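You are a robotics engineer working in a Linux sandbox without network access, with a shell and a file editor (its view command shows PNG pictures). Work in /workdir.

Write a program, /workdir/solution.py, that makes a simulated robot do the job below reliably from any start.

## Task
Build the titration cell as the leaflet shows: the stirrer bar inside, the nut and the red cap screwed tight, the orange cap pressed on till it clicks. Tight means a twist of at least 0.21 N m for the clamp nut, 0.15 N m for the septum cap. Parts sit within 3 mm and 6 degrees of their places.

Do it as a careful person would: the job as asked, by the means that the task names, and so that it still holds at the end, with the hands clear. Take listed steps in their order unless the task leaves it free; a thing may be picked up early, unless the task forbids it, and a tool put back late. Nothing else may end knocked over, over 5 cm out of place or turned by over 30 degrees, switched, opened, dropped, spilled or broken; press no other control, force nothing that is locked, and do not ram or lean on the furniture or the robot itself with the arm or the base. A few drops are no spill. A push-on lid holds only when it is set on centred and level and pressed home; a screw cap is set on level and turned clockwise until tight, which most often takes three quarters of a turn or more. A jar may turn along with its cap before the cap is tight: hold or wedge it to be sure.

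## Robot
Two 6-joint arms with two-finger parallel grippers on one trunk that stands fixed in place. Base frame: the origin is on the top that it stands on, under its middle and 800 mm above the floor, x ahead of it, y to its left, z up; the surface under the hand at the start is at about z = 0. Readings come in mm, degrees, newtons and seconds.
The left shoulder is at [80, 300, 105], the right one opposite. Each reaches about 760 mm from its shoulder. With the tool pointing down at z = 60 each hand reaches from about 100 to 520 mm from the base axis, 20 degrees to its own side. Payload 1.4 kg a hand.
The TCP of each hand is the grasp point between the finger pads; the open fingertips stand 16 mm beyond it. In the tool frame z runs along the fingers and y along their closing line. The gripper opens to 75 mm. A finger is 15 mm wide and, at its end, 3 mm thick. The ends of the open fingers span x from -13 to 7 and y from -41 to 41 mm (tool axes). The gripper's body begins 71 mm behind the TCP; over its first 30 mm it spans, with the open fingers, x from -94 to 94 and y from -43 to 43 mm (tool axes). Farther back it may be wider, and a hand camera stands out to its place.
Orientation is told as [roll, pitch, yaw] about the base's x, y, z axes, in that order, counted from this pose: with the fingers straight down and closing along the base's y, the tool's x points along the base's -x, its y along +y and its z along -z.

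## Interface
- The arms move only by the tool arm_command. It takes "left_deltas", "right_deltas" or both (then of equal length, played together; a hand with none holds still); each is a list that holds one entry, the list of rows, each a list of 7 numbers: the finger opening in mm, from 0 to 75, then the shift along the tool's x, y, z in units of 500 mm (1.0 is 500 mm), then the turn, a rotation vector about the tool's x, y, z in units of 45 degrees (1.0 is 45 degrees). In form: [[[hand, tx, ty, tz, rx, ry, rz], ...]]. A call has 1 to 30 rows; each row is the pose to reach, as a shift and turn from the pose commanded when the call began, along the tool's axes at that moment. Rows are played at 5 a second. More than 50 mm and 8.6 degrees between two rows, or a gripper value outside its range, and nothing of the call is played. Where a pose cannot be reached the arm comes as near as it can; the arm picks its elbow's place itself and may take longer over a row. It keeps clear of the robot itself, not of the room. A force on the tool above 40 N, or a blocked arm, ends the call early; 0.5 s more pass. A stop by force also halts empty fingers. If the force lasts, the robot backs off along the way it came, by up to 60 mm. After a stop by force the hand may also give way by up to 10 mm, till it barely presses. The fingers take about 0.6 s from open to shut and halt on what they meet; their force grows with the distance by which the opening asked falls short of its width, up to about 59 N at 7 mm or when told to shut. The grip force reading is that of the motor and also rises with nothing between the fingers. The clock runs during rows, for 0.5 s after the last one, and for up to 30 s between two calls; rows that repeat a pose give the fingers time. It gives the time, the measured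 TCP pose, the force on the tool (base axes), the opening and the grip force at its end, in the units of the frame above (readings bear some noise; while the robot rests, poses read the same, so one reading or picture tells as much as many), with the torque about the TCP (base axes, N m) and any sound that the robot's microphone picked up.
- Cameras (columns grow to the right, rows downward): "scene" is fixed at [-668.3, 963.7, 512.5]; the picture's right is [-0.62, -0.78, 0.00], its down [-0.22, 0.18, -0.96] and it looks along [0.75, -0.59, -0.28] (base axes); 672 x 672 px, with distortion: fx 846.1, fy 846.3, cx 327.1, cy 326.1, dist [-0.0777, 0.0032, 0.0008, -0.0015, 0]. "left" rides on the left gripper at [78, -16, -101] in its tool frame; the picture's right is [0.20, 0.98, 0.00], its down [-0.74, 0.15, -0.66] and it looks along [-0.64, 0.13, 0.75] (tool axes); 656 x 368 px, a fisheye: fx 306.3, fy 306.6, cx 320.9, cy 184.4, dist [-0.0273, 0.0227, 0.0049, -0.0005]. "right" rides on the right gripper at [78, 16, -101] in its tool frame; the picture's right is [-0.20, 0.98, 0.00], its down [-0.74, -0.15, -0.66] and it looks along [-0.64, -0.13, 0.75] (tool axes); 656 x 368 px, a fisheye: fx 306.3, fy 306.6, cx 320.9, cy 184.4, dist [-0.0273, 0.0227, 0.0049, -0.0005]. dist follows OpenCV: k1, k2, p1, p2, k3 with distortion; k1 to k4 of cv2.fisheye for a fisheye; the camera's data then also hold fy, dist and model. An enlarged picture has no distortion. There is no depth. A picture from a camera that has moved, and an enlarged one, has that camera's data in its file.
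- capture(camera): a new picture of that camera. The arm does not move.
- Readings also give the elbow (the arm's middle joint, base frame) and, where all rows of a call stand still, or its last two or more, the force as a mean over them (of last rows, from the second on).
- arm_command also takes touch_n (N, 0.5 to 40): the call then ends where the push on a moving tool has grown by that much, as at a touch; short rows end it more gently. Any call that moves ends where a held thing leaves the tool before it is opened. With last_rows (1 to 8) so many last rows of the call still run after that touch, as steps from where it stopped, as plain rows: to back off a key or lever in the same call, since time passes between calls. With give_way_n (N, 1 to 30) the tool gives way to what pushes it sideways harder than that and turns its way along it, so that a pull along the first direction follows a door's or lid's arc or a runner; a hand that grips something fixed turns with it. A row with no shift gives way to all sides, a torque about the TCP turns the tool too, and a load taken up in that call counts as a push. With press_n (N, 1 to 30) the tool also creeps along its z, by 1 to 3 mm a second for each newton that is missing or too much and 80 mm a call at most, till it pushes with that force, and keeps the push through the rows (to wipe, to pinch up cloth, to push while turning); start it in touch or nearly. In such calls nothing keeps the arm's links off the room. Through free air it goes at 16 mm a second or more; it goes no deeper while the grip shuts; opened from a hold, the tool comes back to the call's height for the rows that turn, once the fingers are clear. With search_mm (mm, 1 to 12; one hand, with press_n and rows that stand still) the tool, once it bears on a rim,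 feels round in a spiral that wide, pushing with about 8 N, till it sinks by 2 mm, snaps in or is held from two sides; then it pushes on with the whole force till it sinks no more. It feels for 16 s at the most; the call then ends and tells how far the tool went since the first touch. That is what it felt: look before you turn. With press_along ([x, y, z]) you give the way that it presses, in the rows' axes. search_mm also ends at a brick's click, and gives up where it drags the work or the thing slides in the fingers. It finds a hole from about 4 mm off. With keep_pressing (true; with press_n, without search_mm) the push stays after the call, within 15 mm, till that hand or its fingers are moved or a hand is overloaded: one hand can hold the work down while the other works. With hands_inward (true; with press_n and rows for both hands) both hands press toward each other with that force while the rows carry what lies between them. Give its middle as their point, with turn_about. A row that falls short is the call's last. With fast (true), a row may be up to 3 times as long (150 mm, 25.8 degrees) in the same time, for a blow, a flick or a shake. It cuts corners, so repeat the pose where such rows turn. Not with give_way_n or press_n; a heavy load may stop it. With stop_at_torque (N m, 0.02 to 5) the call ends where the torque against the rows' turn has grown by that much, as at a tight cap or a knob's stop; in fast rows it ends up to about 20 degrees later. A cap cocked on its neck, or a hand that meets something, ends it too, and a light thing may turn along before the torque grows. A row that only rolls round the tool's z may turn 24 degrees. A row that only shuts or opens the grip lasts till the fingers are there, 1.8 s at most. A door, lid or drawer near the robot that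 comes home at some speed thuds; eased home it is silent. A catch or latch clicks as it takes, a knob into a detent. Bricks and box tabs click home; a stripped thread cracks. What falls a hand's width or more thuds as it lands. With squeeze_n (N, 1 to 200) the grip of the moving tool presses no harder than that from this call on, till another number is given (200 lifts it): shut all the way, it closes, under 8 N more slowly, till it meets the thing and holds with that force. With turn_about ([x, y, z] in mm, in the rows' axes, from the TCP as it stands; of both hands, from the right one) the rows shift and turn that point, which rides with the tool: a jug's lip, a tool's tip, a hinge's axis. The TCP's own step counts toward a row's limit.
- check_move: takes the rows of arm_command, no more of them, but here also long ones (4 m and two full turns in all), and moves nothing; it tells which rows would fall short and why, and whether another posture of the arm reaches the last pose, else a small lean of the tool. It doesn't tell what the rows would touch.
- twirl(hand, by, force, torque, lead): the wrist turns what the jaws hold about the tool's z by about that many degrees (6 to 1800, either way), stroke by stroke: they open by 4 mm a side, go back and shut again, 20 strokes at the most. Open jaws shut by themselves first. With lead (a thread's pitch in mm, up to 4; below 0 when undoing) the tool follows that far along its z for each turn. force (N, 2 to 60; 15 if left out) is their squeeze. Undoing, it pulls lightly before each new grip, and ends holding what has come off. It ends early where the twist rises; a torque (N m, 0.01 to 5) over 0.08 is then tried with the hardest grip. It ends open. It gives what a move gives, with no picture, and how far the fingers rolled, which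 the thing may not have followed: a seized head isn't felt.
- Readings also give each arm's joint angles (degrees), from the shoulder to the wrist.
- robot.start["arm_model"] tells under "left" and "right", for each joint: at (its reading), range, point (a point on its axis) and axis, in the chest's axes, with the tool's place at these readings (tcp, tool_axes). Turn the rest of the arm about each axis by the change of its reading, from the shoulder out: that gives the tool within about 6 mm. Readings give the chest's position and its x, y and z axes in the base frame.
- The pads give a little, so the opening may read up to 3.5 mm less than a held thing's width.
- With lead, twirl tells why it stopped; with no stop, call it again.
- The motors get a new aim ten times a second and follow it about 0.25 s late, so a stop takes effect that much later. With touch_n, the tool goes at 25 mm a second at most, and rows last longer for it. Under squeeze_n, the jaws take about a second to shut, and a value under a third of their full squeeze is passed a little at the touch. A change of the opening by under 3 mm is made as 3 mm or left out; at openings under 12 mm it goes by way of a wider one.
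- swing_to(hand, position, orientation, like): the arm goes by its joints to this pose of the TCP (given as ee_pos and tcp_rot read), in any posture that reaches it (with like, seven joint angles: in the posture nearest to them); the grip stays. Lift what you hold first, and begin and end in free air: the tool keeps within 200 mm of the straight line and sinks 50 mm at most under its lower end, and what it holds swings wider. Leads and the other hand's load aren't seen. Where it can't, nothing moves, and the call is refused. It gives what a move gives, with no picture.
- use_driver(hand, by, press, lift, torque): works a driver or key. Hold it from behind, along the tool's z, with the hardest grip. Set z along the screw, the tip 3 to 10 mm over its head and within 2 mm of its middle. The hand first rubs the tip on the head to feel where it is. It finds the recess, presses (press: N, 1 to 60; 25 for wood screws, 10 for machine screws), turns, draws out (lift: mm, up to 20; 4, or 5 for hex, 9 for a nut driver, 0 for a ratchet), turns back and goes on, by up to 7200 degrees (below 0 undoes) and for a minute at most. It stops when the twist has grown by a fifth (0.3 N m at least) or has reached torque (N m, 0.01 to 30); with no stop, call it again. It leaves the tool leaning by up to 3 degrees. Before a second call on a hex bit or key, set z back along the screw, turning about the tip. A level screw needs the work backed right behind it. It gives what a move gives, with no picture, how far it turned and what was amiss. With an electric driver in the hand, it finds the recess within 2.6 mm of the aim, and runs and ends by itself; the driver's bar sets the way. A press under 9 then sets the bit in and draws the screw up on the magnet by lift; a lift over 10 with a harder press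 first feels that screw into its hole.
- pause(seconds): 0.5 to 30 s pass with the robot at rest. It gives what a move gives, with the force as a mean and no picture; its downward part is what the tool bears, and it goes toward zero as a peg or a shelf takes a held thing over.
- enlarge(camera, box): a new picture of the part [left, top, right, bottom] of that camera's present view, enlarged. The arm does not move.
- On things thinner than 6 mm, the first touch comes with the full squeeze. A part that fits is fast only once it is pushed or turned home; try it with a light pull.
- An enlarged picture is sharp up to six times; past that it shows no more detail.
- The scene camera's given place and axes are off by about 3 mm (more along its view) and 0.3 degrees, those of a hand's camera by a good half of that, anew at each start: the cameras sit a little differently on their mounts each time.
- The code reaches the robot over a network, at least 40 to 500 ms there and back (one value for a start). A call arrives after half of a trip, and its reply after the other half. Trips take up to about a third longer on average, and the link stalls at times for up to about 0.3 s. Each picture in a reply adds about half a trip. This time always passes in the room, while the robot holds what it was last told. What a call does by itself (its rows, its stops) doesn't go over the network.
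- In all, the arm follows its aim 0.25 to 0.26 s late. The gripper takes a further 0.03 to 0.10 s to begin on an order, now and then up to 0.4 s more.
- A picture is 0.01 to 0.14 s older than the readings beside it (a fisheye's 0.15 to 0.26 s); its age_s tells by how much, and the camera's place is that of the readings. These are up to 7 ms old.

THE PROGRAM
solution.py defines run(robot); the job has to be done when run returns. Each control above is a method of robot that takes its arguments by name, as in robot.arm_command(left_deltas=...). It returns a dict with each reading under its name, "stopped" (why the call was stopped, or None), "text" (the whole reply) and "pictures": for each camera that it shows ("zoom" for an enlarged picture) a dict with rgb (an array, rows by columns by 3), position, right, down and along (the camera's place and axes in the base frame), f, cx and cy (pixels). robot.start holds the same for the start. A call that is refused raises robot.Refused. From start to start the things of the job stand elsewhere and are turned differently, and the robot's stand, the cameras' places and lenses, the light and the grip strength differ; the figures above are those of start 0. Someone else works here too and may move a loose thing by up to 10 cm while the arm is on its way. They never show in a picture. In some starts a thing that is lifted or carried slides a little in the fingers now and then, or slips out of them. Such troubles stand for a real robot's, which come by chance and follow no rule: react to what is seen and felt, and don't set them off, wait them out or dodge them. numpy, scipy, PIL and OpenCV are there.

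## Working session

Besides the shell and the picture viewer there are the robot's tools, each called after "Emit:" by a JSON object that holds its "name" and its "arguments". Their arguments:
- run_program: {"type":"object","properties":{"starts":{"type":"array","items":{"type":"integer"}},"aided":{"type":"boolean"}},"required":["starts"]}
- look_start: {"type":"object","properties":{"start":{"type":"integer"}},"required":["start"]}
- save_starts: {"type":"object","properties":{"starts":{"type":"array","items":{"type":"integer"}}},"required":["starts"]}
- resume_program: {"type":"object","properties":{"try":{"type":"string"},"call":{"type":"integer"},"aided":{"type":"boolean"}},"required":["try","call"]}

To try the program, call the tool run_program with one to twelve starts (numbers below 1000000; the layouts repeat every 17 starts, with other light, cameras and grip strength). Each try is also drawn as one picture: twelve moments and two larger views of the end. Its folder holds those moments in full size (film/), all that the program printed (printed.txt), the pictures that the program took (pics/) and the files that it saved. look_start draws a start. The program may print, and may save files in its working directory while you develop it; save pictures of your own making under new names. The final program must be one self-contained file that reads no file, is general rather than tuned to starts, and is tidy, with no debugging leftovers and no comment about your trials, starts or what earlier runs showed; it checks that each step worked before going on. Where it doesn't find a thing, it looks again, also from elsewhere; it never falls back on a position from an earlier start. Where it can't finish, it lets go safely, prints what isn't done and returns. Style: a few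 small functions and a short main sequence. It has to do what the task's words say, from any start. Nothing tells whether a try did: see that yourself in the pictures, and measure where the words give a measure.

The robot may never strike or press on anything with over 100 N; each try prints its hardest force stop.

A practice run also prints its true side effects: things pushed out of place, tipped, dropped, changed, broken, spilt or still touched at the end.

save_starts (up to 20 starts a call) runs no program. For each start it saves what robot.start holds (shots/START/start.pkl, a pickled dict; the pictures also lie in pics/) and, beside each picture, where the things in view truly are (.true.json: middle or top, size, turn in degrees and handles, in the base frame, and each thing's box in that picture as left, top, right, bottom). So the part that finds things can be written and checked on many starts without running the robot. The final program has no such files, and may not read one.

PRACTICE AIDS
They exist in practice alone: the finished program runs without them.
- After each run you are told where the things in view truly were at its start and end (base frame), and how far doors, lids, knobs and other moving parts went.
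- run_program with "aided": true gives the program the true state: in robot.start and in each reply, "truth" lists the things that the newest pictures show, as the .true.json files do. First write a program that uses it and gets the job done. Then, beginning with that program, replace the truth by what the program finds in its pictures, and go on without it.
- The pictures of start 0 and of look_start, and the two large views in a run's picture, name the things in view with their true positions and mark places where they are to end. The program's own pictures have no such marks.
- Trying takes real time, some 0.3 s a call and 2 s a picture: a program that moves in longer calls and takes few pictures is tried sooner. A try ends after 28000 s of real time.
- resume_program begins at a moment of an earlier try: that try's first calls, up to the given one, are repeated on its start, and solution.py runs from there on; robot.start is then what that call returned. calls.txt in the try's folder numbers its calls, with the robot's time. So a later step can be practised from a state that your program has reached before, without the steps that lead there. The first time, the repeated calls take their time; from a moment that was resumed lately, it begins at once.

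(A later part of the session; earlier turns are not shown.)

```bash
cd /workdir; cat src/75_finding.py src/90_main.py
```

```text
# ---------------------------------------------------------------- finding things

HUES = {"red": (2, 9, 0.25), "orange": (23.5, 8, 0.3), "green": (137, 25, 0.22), "blue": (222, 7, 0.45),
        "yellow": (44, 10, 0.3), "brass": (48, 17, 0.25), "tan": (42, 20, 0.1), "pale blue": (208, 8, 0.2)}
POSTS = [(10, 60), (-40, 90), (-60, 110), (-20, -90), (10, -110)]  # turret and roll of the raised hand
HOLDERS = ["electrode holder", "stopper holder"]
LARGE = ["lid", "stand", *HOLDERS]
SMALL = [name for colour in [*HUES, "grey"] for name in STEPS if PARTS[name].round and PARTS[name].colour == colour]


def bench(cell, height=0):
    """A grid of places over the bench."""
    x, y = np.meshgrid(np.arange(-80, 720, cell), np.arange(-720, 720, cell), indexing="ij")
    return np.dstack([x, y, np.full(x.shape, height)]).astype(float)


def from_above(view, image, places):
    """The values of an image at those of the places that are near enough to the camera."""
    values = cv2.remap(np.float32(image), np.float32(view.project(places)), None, cv2.INTER_LINEAR)
    return values * (norm(places - view.eye, axis=2) < 600)


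def tint(view, colour):
    """How well each pixel has a colour (0 to 1), with the camera's cast taken out."""
    hue, saturation, value = cv2.split(cv2.cvtColor(np.float32(view.smooth / view.cast / 255), cv2.COLOR_RGB2HSV))
    if colour in HUES:
        middle, width, least = HUES[colour]
        glare = 0.6 * ((middle + 60) % 120 - 60) * (view.smooth.max(2) > 240)  # glare shifts the hue this way
        off = wrap(hue - middle) - np.clip(wrap(hue - middle), np.minimum(glare, 0), np.maximum(glare, 0))
        return np.exp(-(off / width) ** 4) * np.clip((saturation - least) / 0.08 + 0.5, 0, 1)
    if colour in ("white", "paper"):
        strength = (value - 0.33) / 0.15
    else:
        around = cv2.medianBlur(np.uint8(np.clip(value * 255, 0, 255)), 21) / 255
        strength = (abs(np.log((value + 0.05) / (around + 0.05))) - 0.04) / 0.7
    return np.float32(np.clip(strength, 0, 1) * np.clip((0.3 - saturation) / 0.1, 0, 1))


def silhouette(view, clouds):
    """The pixels within the outline of any of some convex clouds."""
    mask = np.zeros(view.rgb.shape[:2], np.uint8)
    for points in clouds:
        points = points[(points - view.eye) @ view.T[:3, 2] > 5]
        if len(points) > 2:
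            cv2.fillConvexPoly(mask, cv2.convexHull(np.int32(np.clip(view.project(points), -9e3, 9e3).round())), 1)
    return mask


def pieces(bodies):
    return [carry(T, solid.rough) for solids, T in bodies for solid in solids]


def uncovered(world, view, colour="grey"):
    """The pixels that show neither the robot nor a known thing that could pass for this colour."""
    unlike = {"grey": [], "white": [], "pale blue": [], "paper": ["leaflet"]}.get(colour, ["stand", *HOLDERS])
    bodies = [(PARTS[name].solids, world[name]) for name in world.things if name not in unlike]
    return 1 - cv2.dilate(silhouette(view, pieces(bodies + world.both_arms() + MOUNTS)), np.ones((5, 5)))


def spots(world, view, part):
    """Places where a picture shows a patch of a part's colour and size, the clearest first."""
    cell = max(2, part.mark_radius / 5)
    places, radius = bench(cell, part.mark[2] + part.foot), part.mark_radius / cell
    free = uncovered(world, view, part.colour)
    plan, shown = (from_above(view, image, places) for image in (tint(view, part.colour) * free, free))
    middle, around = (cv2.GaussianBlur(plan, (0, 0), k * radius) for k in (0.6, 1.6))
    score = (middle - 1.3 * around) * (cv2.GaussianBlur(shown, (0, 0), 0.6 * radius) > 0.6)
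    peaks = (score == cv2.dilate(score, np.ones((int(2 * radius) | 1,) * 2))) & (score > 0.06)
    return places[peaks][np.argsort(-score[peaks])]


def likeness(world, view, part, T):
    """How well a part's colour fills its outline and stays inside it (at most 1)."""
    paint, free = tint(view, part.colour), uncovered(world, view, part.colour)
    inside = silhouette(view, [carry(T, part.paint)])
    width = int(0.2 * np.sqrt(inside.sum())) + 1
    around = cv2.dilate(inside, np.ones((2 * width + 1,) * 2)) * (1 - inside)
    return (((2 * paint - 1) * inside - paint * around) * free).sum() / ((inside * free).sum() + 20)


def rests(name):
    """The ways in which a thing may rest, each with the doubt in its tilt and turn."""
    part = PARTS[name]
    if not part.round:
        return [([spin(a) for a in range(0, 360, 10)], (0.2, 0.2, 10))]
    return [([pose(UP * part.foot)], (1, 1, 1) if part.foot else (0.2, 0.2, 1)),
            ([spin(a) @ lying(part) for a in range(0, 360, 15)], (5, 5, 10))]


def on_ray(eye, point, height):
    return eye + (point - eye) * (height - eye[2]) / (point[2] - eye[2])


def recognise(world, view, name, spot):
    """Fit a thing to a spot of its colour.  If edges and colour speak for it, it becomes known."""
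    part, best = PARTS[name], (0.62, None, None)
    for poses, degrees in rests(name):
        guesses = [shifted(T, on_ray(view.eye, spot, mark[2]) - mark) for T in poses for mark in [carry(T, part.mark)]]
        view.screens = world.screens(view.eye, spot, 2 * part.size) + world.both_arms()
        for T in seek(view, part.solids, guesses, 4 + part.mark_radius * 0.7, 0.3 + part.size / 50, 4):
            place = on_ray(view.eye, T[:3, 3], poses[0][2, 3])
            prior = pose(place, T[:3, :3]), spread((50, 50, 1 if place[2] > 3 else 0.2), degrees)
            world.put(name, *prior)
            (share, lesson), shown = world.match(view, name, True, 1 + part.size / 25), world.shows(view, name)
            world.forget(name)
            if share > 0.42 and shown > (0.5 if part.round else 0.8):
                plain = name == "lid" or part.colour in ("white", "grey")
                colour = 0.1 if plain else likeness(world, view, part, nudged(prior[0], lesson[2]))
                evidence = share + colour * (0.1 if name in HOLDERS else 0.3) - (0 if upright(T) else 0.05)
                if colour >= 0.1 and evidence > best[0]:
                    best = (evidence, prior, lesson)
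    if best[1]:
        world.put(name, *best[1])
        world.learn(*best[2])


def missing(world, names):
    return [name for name in names if not world.knows(name)]


def scan(rig, side, names):
    """Correct an arm's flaws by the large things that its camera sees, then look for the named things."""
    world, view = rig.world, rig.picture(side)
    for name in filter(world.knows, LARGE):
        if world.shows(view, name) > 0.6 and norm(world[name][:3, 3] - view.eye) < 600:
            world.measure(view, name, CLEAR, True)
    for name in missing(world, names):
        part, view.T = PARTS[name], world[view.camera]
        for spot in spots(world, view, part)[:3 if part.round else 5]:
            if not world.knows(name):
                around = spot + STAR * (norm(part.hull - part.mark, axis=1).max() + 10)
                recognise(world, rig.picture(side, around) if part.round else view, name, spot)
    view.T = world[view.camera]
    return view


def tour(rig):
    """Take each hand, held high, through its posts; yields the side at each of them."""
    for side in SIDES:
        rig.grip[side] = 10
        for post in POSTS:
            rig.park(side, *post)
            yield side
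        rig.park(side)


def place_leaflet(world, sightings):
    """Find the pose at which the leaflet looks white in all pictures, and the bench around it does not."""
    slope = np.linspace((0, -91, 7), (0, 30, 180), 10)
    inside = [*np.linspace((-204, -91, 7), (204, -91, 7), 20), *(slope + (204, 0, 0)), *(slope - (204, 0, 0))]
    outside = [*np.linspace((-204, -106, 0), (204, -106, 0), 20), *(slope + (218, 0, 0)), *(slope - (218, 0, 0))]
    best = np.array([540.0, 0, -90])
    for span, count in (((130, 600, 15), (21, 61, 7)), ((14, 60, 5), (9, 25, 9))):
        tries = best + np.array(list(itertools.product(*map(np.linspace, np.negative(span), span, count))))
        places = carry(np.array([pose((x, y, 0)) @ spin(turn) for x, y, turn in tries]), np.array(inside + outside))
        white, shown = sum(np.array([from_above(view, image, places) for image in images])
                           for view, *images in sightings)
        score = (2 * white - shown) / (shown + 1) @ np.repeat([1, -0.7], 40) / 68
        best = tries[score.argmax()]
    if score.max() > 0.1:
        world.put("leaflet", pose((*best[:2], 0)) @ spin(best[2]), spread(3, 1))


def survey(rig):
    """Find everything.  The large things come first, as they show the arms' flaws and hide the others."""
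    world = rig.world
    for names, then in ((LARGE, []), (LARGE, LARGE), (SMALL, SMALL)):
        sightings = []
        for side in tour(rig):
            view = scan(rig, side, names)
            free = uncovered(world, view, "paper")
            sightings.append((view, tint(view, "paper") * free, free))
        place_leaflet(world, sightings)
        search(rig, then)
    for name in world.things:
        if not upright(world[name]):
            tell_ends(rig, name)


def visit(rig, points, eyes, name=None):
    """Take a hand to where it sees some points, from high up and unlike earlier eyes.  Returns its side."""
    world = rig.world
    for side in sorted(SIDES, key=lambda side: -SIDES[side] * points[:, 1].mean()):
        rig.park(other(side))
        keep_off = [robot_cloud(world, other(side), world[other(side)])]
        goal = viewpoint(world, side, points, 300, keep_off, eyes[-2:], name, floor=105)
        rig.grip[side] = 10
        if goal is not None and rig.travel(side, goal):
            eyes.append(world[side + " camera"][:3, 3])
            return side
    return None


def search(rig, names, near=None):
    """Look from ever new places, first around a given one, till each named thing is seen from two sides."""
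    world, places = rig.world, bench(20, 10)
    need = np.float32(norm(places[..., :2] - (60, 0), axis=2) < 620) * (places[..., 0] < 590)
    if near is not None:
        need += 100 * np.exp(-(norm(places[..., :2] - near[:2], axis=2) / 110) ** 2)
    need *= Room(world).tree.query(places)[0] > 5
    eyes, doubtful = [], list(names)
    for _ in range(30):
        for name in filter(world.knows, list(doubtful)):
            if inspect(rig, name):
                doubtful.remove(name)
            else:
                world.forget(name)
        if not doubtful:
            break
        target = places.reshape(-1, 3)[cv2.GaussianBlur(need, (0, 0), 2.5).argmax()]
        side = visit(rig, target + circle(6) * 30, eyes)
        if side:
            view = scan(rig, side, names)
            near_enough = norm(places - view.eye, axis=2) < 480
            need *= 1 - 0.85 * from_above(view, uncovered(world, view), places) * near_enough
        need *= 1 - 0.6 * np.float32(norm(places - target, axis=2) < 60)


def inspect(rig, name):
    """Look at where a thing should be, if need be from a second side.  False if it is not there."""
    world, part = rig.world, PARTS[name]
    eyes = [world[side + " camera"][:3, 3] for side in SIDES]
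    for _ in range(2):
        side = visit(rig, carry(world[name], part.cloud[::len(part.cloud) // 20]), eyes, name)
        if side is None or rig.look(side, name, CLEAR if name in HOLDERS else FOUND, True):
            return True
    return False


def tell_ends(rig, name):
    """See from three sides whether a part that has fallen is the other way round than it seemed."""
    world, part, T = rig.world, PARTS[name], rig.world[name]
    flipped = T @ pose(part.mark, rot([180, 0, 0])) @ pose(-part.mark)
    ways = [T, shifted(flipped, -UP * carry(flipped, part.hull)[:, 2].min())]
    eyes, votes, around = [], np.array([0.1, 0]), np.vstack([carry(way, part.hull) for way in ways])
    for _ in range(3):
        side = visit(rig, around[::8], eyes, name)
        if side:
            view = rig.picture(side, around)
            for k, way in enumerate(ways):
                world.put(name, way, spread((4, 4, 1), 3))
                votes[k] += world.match(view, name, True)[0]
    world.put(name, ways[votes.argmax()], spread((4, 4, 1), 3))
    inspect(rig, name)


def find_again(rig, name, near):
    """Search for a thing that is not where it was: a large one from the posts, a small one from nearby."""
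    world = rig.world
    world.forget(name)
    for side in () if PARTS[name].round else tour(rig):
        scan(rig, side, [name])
        if world.knows(name):
            break
    search(rig, [name], near)


# ---------------------------------------------------------------- the job

def free_hands(rig):
    """Let go of what is in its seat, put back what is not, and take both hands away."""
    world = rig.world
    for side in SIDES:
        for name in rig.load(side):
            if in_seat(world, name, PARTS[name].rest + 2.5):
                let_go(rig, side, name, PARTS[name].host)
        if not rig.load(side):
            rig.aim[side] = world.read[side]
            rig.fingers(side, min(world.opening[side] + SLACK, 75), squeeze_n=FIRM)
        if world[side][2, 3] < 240:
            rig.shift(side, UP * 30 - world[side][:3, 2] * 10, 5)
        rig.park(side)
    for side in SIDES:
        for name in rig.load(side):
            read, held = rig.taken_from
            set_down(rig, side, name, world.true_tool(side, read)[0] @ held)
            rig.park(side)


def take_stock(rig, name):
    """After a mishap, see where the fixtures and the part now are; the part may have slid into its seat."""
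    world, part = rig.world, PARTS[name]
    for fixture in filter(world.knows, ["stand", *HOLDERS]):
        if not inspect(rig, fixture):
            find_again(rig, fixture, world[fixture][:3, 3])
    if not world.knows("stand"):
        raise Stuck("the stand is lost")
    last = world[name][:3, 3] if world.knows(name) else None
    if last is not None and name != BAR and off_seat(world, name)[0] < 15:
        world.put(name, pose(part.seat + UP * part.rest / 2), spread((1, 1, 2 + part.rest / 2), 2), part.host)
        if inspect(rig, name):
            return
    find_again(rig, name, last)
    if not world.knows(name):
        raise Stuck(f"the {name} is lost")
    if part.round and name != BAR and not (part.foot and upright(world[name])):
        tell_ends(rig, name)


def install(rig, name):
    """Take a part, bring it into its seat, fasten it and check that it stays there."""
    world, part = rig.world, PARTS[name]
    if in_seat(world, name, part.rest + 2.5):
        side, held, _ = approach(rig, name)
        hands = [side]
        grab(rig, side, name, held)
        if not push_home(rig, side, name, hands):
            raise Mishap(f"the {name} does not go in")
    else:
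        side = take(rig, name)
        turn, hands = bring(rig, side, name)
        if name == BAR:
            return drop_in(rig, side, name, turn, hands)
        insert(rig, side, name, turn, hands)
    if part.twist:
        screw(rig, side, name)
        hands = [side]
    let_go(rig, side, name, part.host)
    if name == CAP and clicked(rig):
        print("clicked:", name)
        note_seated(world, name)
    if name not in look_at_seat(rig, hands, name) or not in_seat(world, name, 2.5):
        raise Mishap(f"the {name} does not sit in its place")
    note_seated(world, name)


def persist(rig, name):
    """Install a part; after a mishap, clear the hands, take stock and go on from there."""
    rig.heard = ""
    for attempt in range(6):
        try:
            if attempt:
                free_hands(rig)
                take_stock(rig, name)
            return install(rig, name)
        except (Mishap, rig.robot.Refused) as mishap:
            print(mishap)
            for side in SIDES:
                rig.world.snags[side].append(rig.world[side])
    raise Stuck(f"the {name} could not be put in place")


def run(robot):
    rig, todo = Rig(robot), list(STEPS)
    try:
        for side in SIDES:
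            rig.shift(side, UP * 15)
            rig.park(side)
        survey(rig)
        unseen = missing(rig.world, ["stand", *STEPS])
        if unseen:
            raise Stuck(f"not found: {', '.join(unseen)}")
        while todo:
            persist(rig, todo[0])
            print("in place:", todo.pop(0))
    except Exception as trouble:  # whatever it is, the hands have to let go
        print(f"{trouble}; not done: {', '.join(todo)}")
    try:
        free_hands(rig)
    except (Mishap, robot.Refused) as trouble:
        print(f"{trouble}; the hands may not be clear")
```

```bash
cd /workdir; cat src/80_skills.py
```

```text
# ---------------------------------------------------------------- taking and leaving

FIRM, LIGHT = 200, 12  # the squeeze to hold with, and one at which the fingers slip before a thread suffers


def check_stand(rig):
    """Make sure that the stand, the largest obstacle, has not moved, if any camera faces it."""
    facing = [side for side in SIDES if rig.world.shows(rig.lenses[side], "stand") > 0.6]
    if facing and not any(rig.look(side, "stand", 0.4) for side in facing):
        raise Mishap("the stand is not where it was")


def approach(rig, name):
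    """Plan how to take a part and go over it.  Grasps that the robot itself is in the way of are ruled out."""
    world = rig.world
    for _ in range(12):
        side, held, opening, stopover = plan_move(world, name)
        tool = world[name] @ held
        rig.park(other(side))
        rig.fingers(side, opening)
        around = [shifted(tool, by) for by in circle(5) * 3]
        if rig.reach(side, shifted(tool, UP * lift_of(name, world[name])), around):
            return side, held, stopover
        world.snags[side].append(tool)
    raise Mishap(f"no hand gets at the {name}")


def grab(rig, side, name, held):
    """Come down on a part, looking at it on the way, and shut the fingers at a pose in its frame."""
    world = rig.world
    check_stand(rig)
    for height in (lift_of(name, world[name]), 14, 0):
        if not rig.settle(side, shifted(world[name] @ held, UP * height), 1.0):
            raise Mishap(f"the {side} hand does not get at the {name}")
        if not rig.look(side, name) and (height > 14 or world.shows(rig.lenses[side], name) > 0.5):
            raise Mishap(f"the {name} is not where it was")
    rig.settle(side, world[name] @ held, 0.7)
    rig.taken_from = world.read[side], inv(world[side]) @ world[name]
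    pinch(rig, side, name, FIRM)
    centre_in_hand(world, side, name)


def take(rig, name):
    """Pick a part up, by way of stopovers on the bench if it needs them.  Returns the hand."""
    world = rig.world
    for _ in range(4):
        side, held, stopover = approach(rig, name)
        grab(rig, side, name, held)
        rig.shift(side, UP * lift_of(name, world[name]), 5)
        allow_slip(world, name)
        rig.look(side, name)
        if stopover is None:
            return side
        set_down(rig, side, name, stopover @ holding_turn(world, side, name, stopover, False))
    raise Mishap(f"no hold on the {name} suits its seat")


def pinch(rig, side, name, squeeze):
    if abs(rig.fingers(side, 0, squeeze_n=squeeze) - PARTS[name].width + 1.5) > 4:
        raise Mishap(f"the fingers missed the {name}")


def at_grip(world, name, mm, degrees):
    """The doubt of a held part that may have shifted, and turned about the spot where it is held."""
    arm = lever(-world.local[name][:3, :3] @ PARTS[name].tips)
    return arm @ spread(mm, degrees) @ arm.T


def centre_in_hand(world, side, name):
    """The fingers have drawn a part into their middle plane, and it moves with them."""
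    world.hand_over(name, side)
    world.loosen(name, at_grip(world, name, (0.3, 3, 0.3), (3, 1, 3)))
    T = world.local[name]
    axis, grip = T[:3, 2], carry(T, PARTS[name].tips)
    rows = np.array([[0, 1, 0, 0, 0, 0], [0, 0, 0, *np.cross(axis, [0, 1, 0])]]) @ lever(grip - T[:3, 3])
    world.constrain(name, rows, [-grip[1], -np.degrees(axis[1])], [0.15, 0.4])


def allow_slip(world, name):
    """Allow for a held part having slid down or swung between the fingers."""
    down = np.r_[world[world.parent[name]][2, :3] * [1, 0, 1], 0, 0, 0]
    world.loosen(name, np.outer(down, down) + at_grip(world, name, (0.25, 0.03, 0.25), (0.1, 1.5, 0.1)))


def lower(rig, side, name, floor, slow_over):
    """Let a held part down till it rests on something or is 3 mm under a height; slowly over another."""
    world = rig.world

    def behind():
        return (world.read[side] - rig.aim[side])[2, 3]

    for _ in range(20):
        height = world[name][2, 3]
        if behind() > 5 or height < floor - 3:
            break
        rig.shift(side, -UP * min(max(height - floor, 0) + 3, 7 if height > slow_over else 20), 1.5)
    rig.shift(side, UP * max(behind() - 3, 0), 1.5)


def let_go(rig, side, name, parent):
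    """Open the fingers and draw them away."""
    world = rig.world
    world.hand_over(name, parent)
    world.loosen(name, spread(1, 1.5))
    rig.aim[side] = world.read[side]
    rig.fingers(side, PARTS[name].width + SLACK, squeeze_n=FIRM)
    rig.shift(side, UP * 28 - world[side][:3, 2] * 10, 5)


def set_down(rig, side, name, rest):
    """Leave a held part at a pose on the bench or in its holder."""
    world = rig.world
    if not rig.reach(side, shifted(rest @ inv(world.local[name]), UP * lift_of(name, rest))):
        raise Mishap(f"the {name} cannot be set down")
    allow_slip(world, name)
    rig.look(side, name)
    rig.settle(side, shifted(rest @ inv(world.local[name]), UP * (lift_of(name, rest) - 22)))
    lower(rig, side, name, rest[2, 3] - 6, 0)
    let_go(rig, side, name, None)
    world.loosen(name, spread((1, 1, 5), 1))
    tilt = swing(world[name][:3, 2], rest[:3, 2])
    world.constrain(name, np.eye(6)[2:5], [rest[2, 3] - world[name][2, 3], *tilt[:2]], [0.2, 0.3, 0.3])


# ---------------------------------------------------------------- fitting in

def off_seat(world, name):
    """How far a part is beside its seat and over it, and by how much it is turned against it."""
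    part, T, seat = PARTS[name], world[name], seat_pose(world, name)
    offset = carry(T - seat, UP * part.travel)
    return norm(offset[:2]), offset[2], angle(T[:3, 2], seat[:3, 2]) if part.round else norm(gap(seat, T)[3:])


def in_seat(world, name, play):
    """Whether a part has entered its seat and is less than `play` over its end."""
    beside, over, turned_by = off_seat(world, name)
    return beside < 3.5 and -3 < over < play and turned_by < 6


def note_seated(world, name):
    """Take in that a part sits in its seat."""
    T = world.local[name]
    misses = [*(PARTS[name].seat - T[:3, 3]), *swing(T[:3, 2], UP)[:2]]
    world.constrain(name, np.eye(6)[:5], misses, [0.3, 0.3, 0.5, 0.5, 0.5])


def post_watcher(rig, side, name, tool):
    """Put the free hand where its camera sees a held part's foot from another side than the working one."""
    world, part = rig.world, PARTS[name]
    eye = carry(tool, world.local[side + " camera"][:3, 3])
    foot = tool @ world.local[name]
    targets = np.vstack([carry(foot, circle(6) * part.width / 2 + UP * z) for z in (-4, 2, 8, 14)])
    tools = np.array([shifted(tool, UP * z) for z in (-part.travel, 0, 40)])
    keep_off = [robot_cloud(world, side, tools), robot_cloud(world, side, world[side])]
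    goal = viewpoint(world, other(side), targets, 230, keep_off, [eye], name, world.arm_bodies(side, tool))
    rig.grip[other(side)] = 75
    return goal is not None and rig.travel(other(side), goal)


def look_at_seat(rig, hands, name):
    """Measure a part and what is built so far.  Returns which of these things were seen."""
    world, seen = rig.world, set()
    built = ["stand"] + [thing for thing in world.things if world.parent[thing] in PARTS and thing != name]
    framed = {name, PARTS[name].host, *(thing for thing in built if PARTS[thing].round)}
    around = np.vstack([carry(world[thing], PARTS[thing].hull) for thing in framed])
    for hand in hands:
        view = rig.picture(hand, around)
        for thing in built:
            least = SEEN if thing == PARTS[name].host else CLEAR
            if world.shows(view, thing) > 0.4 and world.measure(view, thing, least):
                seen.add(thing)
        if world.measure(view, name):
            seen.add(name)
    return seen


def over_seat(world, name, turn, height):
    """The tool pose that holds a part at a height over the mouth of its seat."""
    return shifted(seat_pose(world, name) @ turn @ inv(world.local[name]), UP * (PARTS[name].travel + height))


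def bring(rig, side, name):
    """Carry a part to over its seat.  Returns its spin there, and the hands that watch it."""
    world = rig.world
    turn = holding_turn(world, side, name, seat_pose(world, name), True)
    watched = post_watcher(rig, side, name, over_seat(world, name, turn, 4))
    check_stand(rig)
    if not (watched and rig.travel(side, over_seat(world, name, turn, HOVER))):
        if not rig.reach(side, over_seat(world, name, turn, HOVER)):
            raise Mishap(f"the {name} cannot be brought over its seat")
        watched = post_watcher(rig, side, name, over_seat(world, name, turn, 4))
    return turn, [other(side), side] if watched else [side]


def align(rig, side, name, turn, hands):
    """Line a held part up just over the mouth of its seat."""
    world = rig.world
    entry = (0, 0, 0) if PARTS[name].round else PARTS["clamp nut"].seat  # the lid meets the stud first
    allow_slip(world, name)
    for height in (HOVER, 4, 4):
        rig.settle(side, over_seat(world, name, turn, height), 0.5, carry(world.local[name], entry))
        if not look_at_seat(rig, hands, name) > {name}:
            raise Mishap(f"the {name} cannot be seen over its seat")
    rig.settle(side, over_seat(world, name, turn, 3), 0.4, carry(world.local[name], entry))


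def press(rig, side, point, force):
    """Push straight down at a point, stir a little to overcome friction, and ease off again."""
    start, read = rig.aim[side], rig.world.read[side]
    ramp = [start @ inv(read) @ rig.world.links[side].straining(read, point, f)
            for f in np.linspace(0, force, int(force / 2) + 2)]
    stir = [shifted(ramp[-1], by) for by in circle(6) * 2.5]
    if rig.play(side, ramp[1:] + stir + ramp[-1:], rest=2):
        rig.play(side, ramp[-2::-1], rest=1)
    else:
        rig.play(side, [start], rest=1)


def clicked(rig):
    return "snap" in rig.heard or "click" in rig.heard


def push_home(rig, side, name, hands):
    """Let a part down and push it ever harder, as long as it is in line.  True if it is in."""
    world, part = rig.world, PARTS[name]
    floor = seat_pose(world, name)[2, 3]
    for force in range(0, part.push + 1, 5):
        if force > 10 and len(hands) > 1:
            rig.park(hands.pop(0))
        if force:
            press(rig, side, world[name][:3, 3], force)
        if not in_seat(world, name, part.rest + 2):
            lower(rig, side, name, floor, floor + part.travel - 5)
        allow_slip(world, name)
        look_at_seat(rig, hands, name)
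        beside, over, _ = off_seat(world, name)
        if name == CAP:
            if clicked(rig):
                return True
        elif in_seat(world, name, part.rest + 1) and (part.twist or force >= 10):
            return True
        if beside > 2.2 and over > max(part.travel - 3, part.rest + 2):
            return False
    return in_seat(world, name, 0.5 if name == CAP else part.rest + 2)


def insert(rig, side, name, turn, hands):
    """Get a part that is held over its seat into it, in a few attempts."""
    world, part = rig.world, PARTS[name]
    for _ in range(4):
        align(rig, side, name, turn, hands)
        if push_home(rig, side, name, hands):
            return
        if in_seat(world, name, part.rest + 2):
            break
        rig.shift(side, UP * (part.travel + HOVER - off_seat(world, name)[1]), 3)
        world.unsettle(name)
    raise Mishap(f"the {name} does not go in")


def drop_in(rig, side, name, turn, hands):
    """Let the stirrer bar go just over the vessel's floor, and feel that it has left the fingers."""
    world = rig.world
    align(rig, side, name, turn, hands)
    if not rig.shift(side, -UP * (PARTS[name].travel + 3), 3):
        raise Mishap(f"the {name} does not go in")
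    let_go(rig, side, name, "stand")
    if rig.fingers(side, 0) > 3:
        world.hand_over(name, side)
        raise Mishap(f"the {name} is still in the fingers")
    world.forget(name)


# ---------------------------------------------------------------- screwing

def about(point, degrees):
    return pose(point) @ spin(degrees) @ pose(-point)


def stroke_range(world, side, name):
    """How far the hand can swing clockwise and back about a part's axis, in degrees."""
    room, axis = Room(world, [name]), world[name][:3, 3]
    steps = np.arange(1, 25) * 5
    free = [room.rate(side, np.array([about(axis, way * a) @ world[side] for a in steps]),
                      PARTS[name].width + AIRS[0], -UP * off_seat(world, name)[1]) for way in (-1, 1)]
    return [5 * int(np.cumprod(scores > 0.25).sum()) for scores in free]


def swing_hand(rig, side, axis, degrees, step, **options):
    """Turn the hand's command about an upright axis, keeping the strain that it has."""
    world, count = rig.world, int(abs(degrees) / step) + 1
    strain = rig.aim[side] @ inv(world.read[side])
    turns = [about(axis, degrees * (k + 1) / count) for k in range(count)]
    return rig.play(side, [strain @ world.reading_for(side, T @ world[side]) for T in turns], rest=1, **options)


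def twist(rig, side, axis):
    """The torque (N m) with which a part resists being turned clockwise about its axis."""
    arm = (rig.world[side][:3, 3] - axis) / 1000
    return rig.reply[side + "_torque"][2] + np.cross(arm, rig.reply[side + "_wrist_force"])[2]


def regrip(rig, side, name, hold, squeeze):
    """Open, swing round to a hold given by the tool's pose against the part's origin, and shut again."""
    world = rig.world
    rig.aim[side] = world.read[side]
    rig.fingers(side, PARTS[name].width + AIRS[0])
    swing_hand(rig, side, world[name][:3, 3], gap(world[side], hold)[5], 5.5)
    world.loosen(name, spread((0.3, 0.3, 0.5), 0.3))
    if name not in look_at_seat(rig, [side], name) or off_seat(world, name)[0] > 3.5:
        raise Mishap(f"the {name} came off its thread")
    rig.settle(side, shifted(hold, world[name][:3, 3]), 0.8)
    pinch(rig, side, name, squeeze)


def tighten(rig, side, name, room):
    """Turn a firmly held part in small steps, to well over the twist it needs.  Returns the twist reached."""
    axis, needed = rig.world[name][:3, 3], PARTS[name].twist
    turned_by, most, twists = 0, 0, [0, 0]
    while turned_by < (20 if most < 0.09 else room) and most < min(needed + 0.18, twists[-1] + 0.25):
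        step = 2 if most < 0.12 else 0.8
        swing_hand(rig, side, axis, -step, 1)
        twists.append(twist(rig, side, axis))
        turned_by, most = turned_by + step, max(most, np.median(twists[-3:]))
    return most


def screw(rig, side, name):
    """Run a part down its thread stroke by stroke in a light grip, then tighten it in a firm one."""
    world, part = rig.world, PARTS[name]
    rig.park(other(side))
    ahead, back = stroke_range(world, side, name)
    stroke = min(ahead + back, 120)
    if stroke < 20:
        raise Mishap(f"no room to turn the {name}")
    back = np.clip(stroke / 2, stroke - ahead, back)
    hold = spin(back) @ shifted(world[side], -world[name][:3, 3])
    world.hand_over(name, part.host)
    pinch(rig, side, name, LIGHT)
    degrees = stroke - back
    for _ in range(int(3600 / stroke)):
        axis, rig.aim[side] = world[name][:3, 3], shifted(world.read[side], -UP * 3)
        free = swing_hand(rig, side, axis, -degrees, 4.5, stop_at_torque=0.2) and twist(rig, side, axis) < 0.17
        if not free or in_seat(world, name, 0.2):
            regrip(rig, side, name, spin(min(15 - stroke / 2, 0)) @ hold, FIRM)
            reached = tighten(rig, side, name, min(stroke, 15 + stroke / 2, 45))
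            if reached > part.twist + 0.1:
                print(f"tight: {name}, {reached:.2f} N m")
                return
        regrip(rig, side, name, hold, LIGHT)
        degrees = stroke
    raise Stuck(f"the {name} does not get tight")
```

```bash
cd /workdir; cat src/60_planning.py src/70_rig.py
```

```text
# ---------------------------------------------------------------- planning

LEANS = np.array([-110, -100, -85, -70, -60, -45, -25, -12, 0, 8, 16, 22, 28, 34, 40, 46, 52, 60, 70, 80,
                  95, 110, 130, 145])  # angles between the fingers and a part's axis
BEARINGS = np.arange(0, 360, 10)
FINGER_CLOUDS = {sign: np.vstack([p[p[:, 2] > -12] for p in [skin(solids, 3)]]
                                 + [p[p[:, 2] <= -12] for p in [skin(solids, 10)]])
                 for sign, solids in FINGERS.items()}
PALM_CLOUDS = {side: skin(solids, 14) for side, solids in PALMS.items()}
AIRS = (12, 6, 4)  # by how much the fingers open wider than a part to take it, the less where room is short
SLACK = 8  # and to leave it
ASLANT = 15  # the least tilt at which the stirrer bar is let go, so that it lies down under the electrodes
HOVER = 12  # how high a part is held over the one that takes it before it goes down
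ROUTE_LIFTS = [(0, 0), (0, 25), (25, 0), (15, 15), (30, 30), (45, 45), (30, 90), (90, 30), (90, 90)]
FINE = 3  # at how many poses a route is checked for each one that is commanded
SIGHTS = unit([(-0.42, 0, 1), (-0.6, 1.1, 1), (-0.6, -1.1, 1)])  # lines of sight that pass the fingers


class Mishap(Exception):
    """A step went wrong and may be tried anew."""


class Stuck(Exception):
    """A step cannot be done."""


def other(side):
    return "left" if side == "right" else "right"


def hand_cloud(side, opening):
    return np.vstack([FINGER_CLOUDS[sign] + [0, sign * opening / 2, 0] for sign in FINGERS] + [PALM_CLOUDS[side]])


def arm_cloud(bends):
    """Points around the links beyond the shoulder, for a stack of postures."""
    spine = np.concatenate([np.linspace(bends[:, i], bends[:, i + 1], n, axis=1)[:, skip:]
                            for i, (n, skip) in enumerate(((9, 5), (3, 1), (9, 1), (3, 1), (2, 1)))], 1)
    return (spine[:, :, None] + 40 * STAR).reshape(len(bends), -1, 3)


def robot_cloud(world, side, tools):
    tools = np.reshape(tools, (-1, 4, 4))
    return np.vstack([*carry(tools, hand_cloud(side, 50)), *arm_cloud(world.links[side].solve(tools)[2])])


class Room:
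    """The obstacles around the hands: the bench, the robot's columns and the things not in a hand."""

    def __init__(self, world, without=(), extra=(), floor=0):
        self.world, self.floor = world, floor
        clouds = [carry(world[name], PARTS[name].cloud) for name in world.things
                  if name not in without and world.parent[name] not in SIDES]
        self.tree = cKDTree(np.vstack([FIXTURES, *clouds, *extra]))

    def distance(self, points, limit):
        near = self.tree.query(points, distance_upper_bound=limit + 10)[0]
        return np.minimum(near, points[..., 2] + 2 - self.floor)

    def clearance(self, side, tools, cloud, limit):
        """The free gap around a hand and its arm; it counts for less away from the fingertips."""
        allowance = np.clip((-8 - cloud[:, 2]) / 8, 0, 7)
        hand = (self.distance(carry(tools, cloud), limit) - allowance).min(1)
        arm = self.distance(arm_cloud(self.world.links[side].solve(tools)[2]), limit + 15).min(1) - 15
        return np.minimum(np.minimum(hand, arm), limit)

    def rate(self, side, tools, opening, rise=(0, 0, 0), wanted=6):
        """How well a hand gets into each of the poses along `rise`: 1 is at ease, 0 not at all."""
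        score, cloud = np.ones(len(tools)), hand_cloud(side, opening)
        stations = [pose(np.multiply(rise, share)) for share in ((0, 1, 0.25, 0.55) if np.any(rise) else (0,))]
        for station in stations:
            room = self.world.links[side].solve(station @ tools, self.world.flaws[side][:6])[1]
            score = np.minimum(score, (room - 3) / 9)
        for station in stations:
            on = score > 0
            if on.any():
                gaps = self.clearance(side, station @ tools[on], cloud, wanted)
                score[on] = np.minimum(score[on], (gaps / wanted - 0.3) / 0.7)
        return np.maximum(score, 0)


def grasp(part, lean, bearing, pad=PAD):
    """A tool pose in the part's frame with the part's axis running through the middle of the pads."""
    down = np.array([np.sin(np.radians(lean)), 0, np.cos(np.radians(lean))])
    below = max((corner - pad) @ down for corner in ([7, 0, 15.5], [-4, 0, 15.5]))
    return leaning(part.tips + UP * below if lean < 120 else part.middle, bearing, lean) @ pose(-pad)


def upright(T):
    return T[2, 2] > 0.8


def lying(part):
    return pose(UP * part.width / 2, rot([0, 90, 0])) @ pose(-np.array(part.tips))


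def levelled(part, T):
    """The pose of a round part spun about its axis so that its y is level."""
    if not part.round:
        return T
    y = unit(np.cross(UP, T[:3, 2])) if abs(T[2, 2]) < 0.99 else unit(np.cross(T[:3, 2], [1, 0, 0]))
    return pose(T[:3, 3], np.c_[np.cross(y, T[:3, 2]), y, T[:3, 2]])


def grasps(part, pad=PAD):
    return np.array([grasp(part, lean, bearing, pad) for lean in LEANS for bearing in BEARINGS])


def rate_holds(room, side, name, T, tools, air, seated=False):
    """Scores for tool poses that take a part at a pose, or that push it into its seat and leave it."""
    part = PARTS[name]
    scores = room.rate(side, tools, part.width + air, UP * lift_of(name, T), 6 if air >= SLACK else 3)
    for i in np.flatnonzero(scores) if seated and part.push else ():
        scores[i] *= np.clip(room.world.links[side].most_push(tools[i], T[:3, 3]) / part.push, 0, 1) ** 8
    for snag in room.world.snags[side]:
        scores *= np.clip(0.3 + (((tools - snag) / [1, 1, 1, 120]) ** 2).sum((1, 2)), 0, 1)
    return scores


def in_sight(world, side, name, T, tools):
    """The share of a part at a pose that the hand's camera sees as it comes down to each tool pose."""
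    part, eyes = PARTS[name], (tools @ world.local[side + " camera"])[:, :3, 3]
    bodies = [(PARTS[thing].solids, world[thing]) for thing in world.things
              if thing != name and norm((world[thing] - T)[:2, 3]) < PARTS[thing].size + 160]
    points = carry(T, part.tips + circle(3) * part.width / 2)
    return 1 - np.mean([hidden(point, eyes + UP * z, bodies) for point in points for z in (0, 40)], 0)


def rate_grasps(world, name, T, pad, air, seated=False):
    """Scores for all grasps of a part at a pose, by side, lean and bearing."""
    part, tools = PARTS[name], T @ grasps(PARTS[name], pad)
    room = Room(world, [name], [] if part.round else [carry(T, part.cloud)])
    scores = np.array([rate_holds(room, side, name, T, tools, air, seated)
                       * (1 if seated else 0.3 + 0.7 * in_sight(world, side, name, T, tools)) for side in SIDES])
    ease = (1 - 0.004 * abs(LEANS - 18)) * (abs(LEANS) <= (80 if seated else 180))
    return scores.reshape(len(SIDES), len(LEANS), -1) * ease[:, None]


def middle_best(scores):
    """The best bearing, and of equally good ones the one with the best neighbours."""
    around = sum(0.05 / k * (np.roll(scores, k) + np.roll(scores, -k)) for k in range(1, 9))
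    return np.argmax(scores + around * (scores > 0))


def common_grasp(part, pick, place):
    """The best grasp for both ends of a move: its score, side, lean and bearing."""
    if part.round:
        place = place.max(2, keepdims=True)
    both = np.minimum(pick, place) + 0.05 * pick * place
    s, k, _ = np.unravel_index(both.argmax(), both.shape)
    b = middle_best(pick[s, k]) if part.round else both[s, k].argmax()
    return both.max(), list(SIDES)[s], LEANS[k], BEARINGS[b]


def seat_pose(world, name):
    return world[PARTS[name].host] @ pose(PARTS[name].seat)


def lift_of(name, T):
    """How far a part has to rise to be free of the bench, of its holder or of its seat."""
    if T[2, 3] > 55:
        return max(PARTS[name].travel + HOVER, 30)
    return 40 + (50 - T[2, 3] if upright(T) and PARTS[name].foot and T[2, 3] > 3 else 0)


def free_spots(room, radius, sides):
    """Bare places on the bench that suit the given hands, the handiest first."""
    spots = np.array([(x, y, 12) for x in range(140, 461, 20) for y in range(-440, 441, 20)], float)
    free = room.tree.query(spots)[0] - max(radius, 15)
    cost = sum(abs(norm(spots[:, :2] - (60, 300 * SIDES[side]), axis=1) - 300) ** 2 / 100 for side in sides)
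    cost = np.where(free > 25, cost + 4 * np.maximum(80 - free, 0), np.inf)
    for _ in range(2):
        spot = spots[cost.argmin()]
        if np.isfinite(cost.min()):
            yield spot * [1, 1, 0]
        cost[norm(spots - spot, axis=1) < 90] = np.inf


def stopovers(world, name, T, pick, place):
    """Resting poses on the bench to try between a part's place and its seat."""
    part, sides = PARTS[name], [list(SIDES)[scores.max((1, 2)).argmax()] for scores in (pick, place)]
    radius = norm(carry(np.eye(4) if upright(T) else lying(part), part.hull)[:, :2], axis=1).max()
    for spot in free_spots(Room(world, [name]), radius, sides):
        for turn in () if part.foot else (0,) if part.round else (0, 90, 45, 135):
            yield pose(spot) @ spin(turn)
        for turn in () if upright(T) else (0, 90, 180, 270):
            yield pose(spot) @ spin(turn) @ lying(part)


def plan_move(world, name):
    """How to take a part: the side, the grasp in its frame, the fingers' opening and, if its seat
    cannot be reached with any grasp that gets at it, a pose on the bench where it can be taken anew."""
    part, T = PARTS[name], levelled(PARTS[name], world[name])
    pad = PAD if upright(T) else PAD_END
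    place = rate_grasps(world, name, levelled(part, seat_pose(world, name)), pad, SLACK, True)
    if name == BAR:
        place = np.stack([place[:, abs(LEANS - lean) >= ASLANT].max(1) for lean in LEANS], 1)
    if part.twist:
        place = 0.2 * place + 0.8 * np.min([np.roll(place, k, 2) for k in range(-2, 3)], 0)
    for air in AIRS:
        pick = rate_grasps(world, name, T, pad, air)
        if pick.max() > 0.25:
            break
    best, stopover = common_grasp(part, pick, place), None
    for rest in stopovers(world, name, T, pick, place) if best[0] < 0.25 else ():
        there = rate_grasps(world, name, rest, pad, AIRS[0])
        first = common_grasp(part, pick, there)
        score = 0.7 * min(first[0], common_grasp(part, there, place)[0])
        if score > best[0]:
            best, stopover = (score, *first[1:]), rest
        if best[0] > 0.4:
            break
    if best[0] <= 0:
        raise Mishap(f"no way to bring the {name} to its place")
    return best[1], inv(world[name]) @ T @ grasp(part, *best[2:], pad), part.width + air, stopover


def holding_turn(world, side, name, T, seated):
    """The turn of a part's pose that suits the hand that holds it."""
    part, held = PARTS[name], world.local[name]
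    turns = np.array([spin(b) for b in (BEARINGS if part.round else [0])])
    if name == BAR and seated:
        turns = np.array([turn for turn in grasps(part) @ held if angle(turn[:3, 2], UP) > ASLANT - 3])
    scores = rate_holds(Room(world), side, name, T, T @ turns @ inv(held), SLACK if seated else AIRS[0], seated)
    return turns[middle_best(scores)]


def joint_path(link, ends, rise, lifts):
    """Closely spaced readings from one to another: straight up, on up at the shoulder or wholly, and down."""
    first, last, *over = link.solve(np.array([shifted(T, UP * z) for z in (0, rise) for T in ends]))[0]
    over = np.clip(over, link.range[:, 0] + 6, link.range[:, 1] - 6)
    high = [np.r_[q[0], link.raised(0, 0)[1:5], q[5]] if by > 50 else q - [0, by, 0, 0, 0, 0]
            for q, by in zip(over, lifts)]
    stops = [first, over[0], *high, over[1], last] if rise else [first, *high, last]
    steps = [np.linspace(a, b, FINE * int(np.max(abs(b - a) * [1, 1, 1, 0.7, 0.7, 0.5]) / 4 + 1) + 1)[1:]
             for a, b in zip(stops, stops[1:]) if norm(b - a) > 0]
    return np.array([link.forward(q)[0] for q in np.vstack([first, *steps])])


def keeps_clear(tools, gaps):
    """Whether a route's gaps to the things are wide all along, and narrow only where it begins or ends so."""
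    least = [gaps[end] - 3 + 0.1 * norm(tools[:, :3, 3] - tools[end, :3, 3], axis=1) for end in (0, -1)]
    return (gaps > np.minimum(np.min(least, 0), 15)).all()


def routes(world, side, goal, load, rise):
    """Rows of readings that take a hand to a pose, high and clear of everything, the best first."""
    link, room, ways = world.links[side], Room(world), []
    other_arm = cKDTree(robot_cloud(world, other(side), world[other(side)]))
    cloud = np.vstack([hand_cloud(side, world.opening[side])[::4], *load])
    ends = world.read[side], world.reading_for(side, goal)
    truly = world[side] @ inv(ends[0]), goal @ inv(ends[1])
    for lifts in ROUTE_LIFTS:
        reads = joint_path(link, ends, rise, lifts)
        tools = np.where(np.arange(len(reads))[:, None, None] < len(reads) / 2, *truly) @ reads
        gaps = room.clearance(side, tools, cloud, 35)
        if keeps_clear(tools, gaps):
            reads, tools, gaps = reads[::FINE], tools[::FINE], gaps[::FINE]
            body = np.hstack([carry(tools, cloud), arm_cloud(link.solve(tools)[2])])
            apart = other_arm.query(body, distance_upper_bound=70)[0].min(1).clip(0, 70) - 25
            off_axis = norm((carry(reads, link.crank[None])[:, 0] - link.base)[:, :2], axis=1) - 55
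            cramped = max(min(10, *off_axis[[0, -1]] - 1) - off_axis.min(), min(10, apart[0] + 7) - apart.min(), 0)
            moves, low = np.diff(tools[:, :3, 3], axis=0), body[1:, :, 2].min(1) < 140
            narrow = (35 - np.minimum.reduce([gaps, off_axis, apart])).sum()
            cost = norm(moves, axis=1).sum() + 4 * norm(moves[low, :2], axis=1).sum() + 3 * narrow
            ways.append((cramped, cost, reads))
    return [reads for cramped, _, reads in sorted(ways, key=lambda way: way[:2])[:4] if cramped < 10]


def viewpoint(world, side, targets, distance, keep_off=(), unlike=(), without=None, bodies=(), floor=0):
    """A pose from which a hand's camera sees the target points, from another side than given eyes."""
    middle, camera = np.mean(targets, 0), world.local[side + " camera"][:3, 3]
    attitudes = [leaning((0, 0, 0), bearing, lean) for lean in range(0, 61, 12) for bearing in range(0, 360, 15)]
    tools, sights, ranges = map(np.array, zip(*itertools.product(attitudes, SIGHTS, (0.8, 1, 1.25, 1.6))))
    rays = np.einsum("nij,nj->ni", tools[:, :3, :3], sights)
    eyes = middle - rays * distance * ranges[:, None]
    tools[:, :3, 3] = eyes - tools[:, :3, :3] @ camera
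    score = Room(world, extra=keep_off, floor=floor).rate(side, tools, 75, wanted=55)
    score *= np.exp(-((rays[:, 2] + 0.65) / 0.5) ** 2 - abs(np.log(ranges)) - 0.5 * abs(sights[:, 1]))
    for eye in unlike:
        score *= np.clip(norm(np.cross(rays, unit(middle - eye)), axis=1) + 0.1, 0, 0.95)
    best, choice = 0, None
    for i in np.argsort(-score):
        if score[i] <= best:
            break
        screens = world.screens(eyes[i], middle, 30, without) + list(bodies)
        score[i] *= (1 - 0.95 * hidden(eyes[i], np.array(targets), screens).mean()) ** 2
        for cloud in keep_off:
            offsets = cloud - eyes[i]
            nearer = offsets @ rays[i] < norm(middle - eyes[i]) - 70
            score[i] *= np.clip(norm(np.cross(offsets[nearer], rays[i]), axis=1).min(initial=50) / 25, 0.1, 1)
        if score[i] > best:
            best, choice = score[i], tools[i]
    return choice


# ---------------------------------------------------------------- moving and looking

def line(A, B, mm, degrees=5):
    step = gap(A, B)
    count = int(max(norm(step[:3]) / mm, norm(step[3:]) / degrees)) + 1
    return [nudged(A, step * (k + 1) / count) for k in range(count)]


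class Rig:
    """The robot, steered in the frame in which its cameras see the things."""

    def __init__(self, robot):
        self.robot, self.reply, self.world = robot, robot.start, World(robot.start)
        self.aim, self.grip = dict(self.world.read), {side: 75 for side in SIDES}
        self.heard, self.taken_from = "", None
        self.lenses = {side: View(robot.start["pictures"][side], side + " camera") for side in SIDES}

    def rows(self, side, poses):
        """Poses as the rows of a call, with turns that run on past 180 degrees."""
        R, rows, turn = self.aim[side][:3, :3], [], np.zeros(3)
        for T in poses:
            step = gap(self.aim[side], T)
            turn = min(step[3:], step[3:] - 360 * unit(step[3:]), key=lambda way: norm(way - turn))
            rows.append([self.grip[side], *(step[:3] @ R / 500).tolist(), *(turn @ R / 45).tolist()])
        return {side + "_deltas": [rows]}

    def play(self, side, poses, rest=0, **options):
        """Command a hand through poses, given as readings.  True if it was not stopped."""
        poses = [T for A, B in zip([self.aim[side], *poses], poses) for T in line(A, B, 30, 5.9)]
        poses += (poses or [self.aim[side]])[-1:] * rest
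        for k in range(0, len(poses), 30):
            self.reply = self.robot.arm_command(**self.rows(side, poses[k:k + 30]), **options)
            self.aim[side] = poses[k:k + 30][-1]
            self.heard += "".join(row for row in self.reply["text"].splitlines() if row.startswith("heard"))
            for hand in SIDES:
                self.world.moved(hand, tool_pose(self.reply, hand), self.reply[hand + "_opening"])
            halted = self.reply["stopped"] or "out of reach" in self.reply["text"]
            if halted:
                self.aim[side] = self.world.read[side]
            self.check_hold()
            if halted:
                return False
        return True

    def check_hold(self):
        for side in SIDES:
            for name in self.load(side):
                if self.world.opening[side] < 0.6 * PARTS[name].width - 1:
                    self.world.hand_over(name, None)
                    raise Mishap(f"the {name} slipped out of the fingers")

    def fingers(self, side, opening, **options):
        self.grip[side] = opening
        self.play(side, [], rest=4, **options)
        return self.world.opening[side]

    def shift(self, side, by, mm=10):
        return self.play(side, line(self.aim[side], shifted(self.aim[side], by), mm), rest=1)

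    def settle(self, side, goal, tolerance=0.6, point=PAD, tries=5):
        """Bring a hand through free air to a true pose, till one point of it is within tolerance."""
        wanted = self.world.reading_for(side, goal)
        for k in range(tries):
            self.aim[side] = read = self.world.read[side]
            error = gap(read, wanted)
            if norm(carry(read, point) - carry(wanted, point)) < tolerance and norm(error[3:]) < 1.5 * tolerance:
                break
            if not self.play(side, line(read, nudged(read, error * (0.8 if k else 1)), 10, 3), rest=2):
                return False
        return True

    def load(self, side):
        return [name for name in self.world.things if self.world.parent[name] == side]

    def can_pass(self, side, reads, then):
        """Whether the robot says that a hand gets along a route, and from its end to some true poses."""
        poses = [*reads[::-(len(reads) // 24 + 1)][::-1][1:], *(self.world.reading_for(side, T) for T in then)]
        return "short" not in self.robot.check_move(**self.rows(side, poses))["text"]

    def travel(self, side, goal, then=(), rehearse=True):
        """Take a hand to a true pose, high over everything.  True if it got there."""
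        load = [carry(self.world.local[name], PARTS[name].cloud[::12]) for name in self.load(side)]
        self.aim[side] = self.world.read[side]
        for reads in (reads for rise in (0, 30, 60) for reads in routes(self.world, side, goal, load, rise)):
            if rehearse and not self.can_pass(side, reads, then):
                continue
            if self.play(side, reads[1:], rest=2):
                return True
            got_to = np.argmin([norm(gap(self.world.read[side], read)) for read in reads])
            self.play(side, reads[max(got_to - 3, 0):got_to][::-1], rest=1)
            break
        return False

    def park(self, side, turret=40, roll=-70):
        """Hold a hand high; by default out of the way, with its camera turned to the middle of the bench."""
        link = self.world.links[side]
        read = link.forward(link.raised(turret, roll))[0]
        for rehearse in (True, False):
            if norm(gap(self.world.read[side], read)) > 15:
                if self.travel(side, self.world.true_tool(side, read)[0], rehearse=rehearse):
                    break

    def reach(self, side, goal, then=()):
        """Travel to a pose, if need be with the other hand ever farther out of the way."""
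        for turret in (40, 100):
            if self.travel(side, goal, then):
                return True
            self.park(other(side), turret)
        return self.travel(side, goal, then)

    def picture(self, side, points=None):
        """What a hand's camera sees, enlarged around some points if given."""
        lens = self.lenses[side]
        lens.T = self.world[side + " camera"]
        uv = np.zeros((0, 2)) if points is None else lens.project(points)
        uv = uv[lens.inside(uv, -20)]
        if len(uv):
            half = np.clip(np.ptp(uv, axis=0).max() / 2 + 10, 55, 180)
            middle = np.clip((uv.min(0) + uv.max(0)) / 2, half, lens.size - half)
            frame = np.r_[middle - half, middle + half].astype(int).tolist()
            picture = self.robot.enlarge(camera=side, box=frame)["pictures"]["zoom"]
        else:
            picture = self.robot.capture(camera=side)["pictures"][side]
        view = View(picture, side + " camera")
        view.T, view.cast = lens.T, lens.cast
        return view

    def look(self, side, name, least=SEEN, strict=False):
        """Measure a thing in a new picture; True if it was seen."""
        margin = 0.6 * STAR[:, None] * self.world.reach(name, side + " camera")
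        points = np.vstack(carry(self.world[name], PARTS[name].hull) + margin)
        return self.world.measure(self.picture(side, points), name, least, strict)
```

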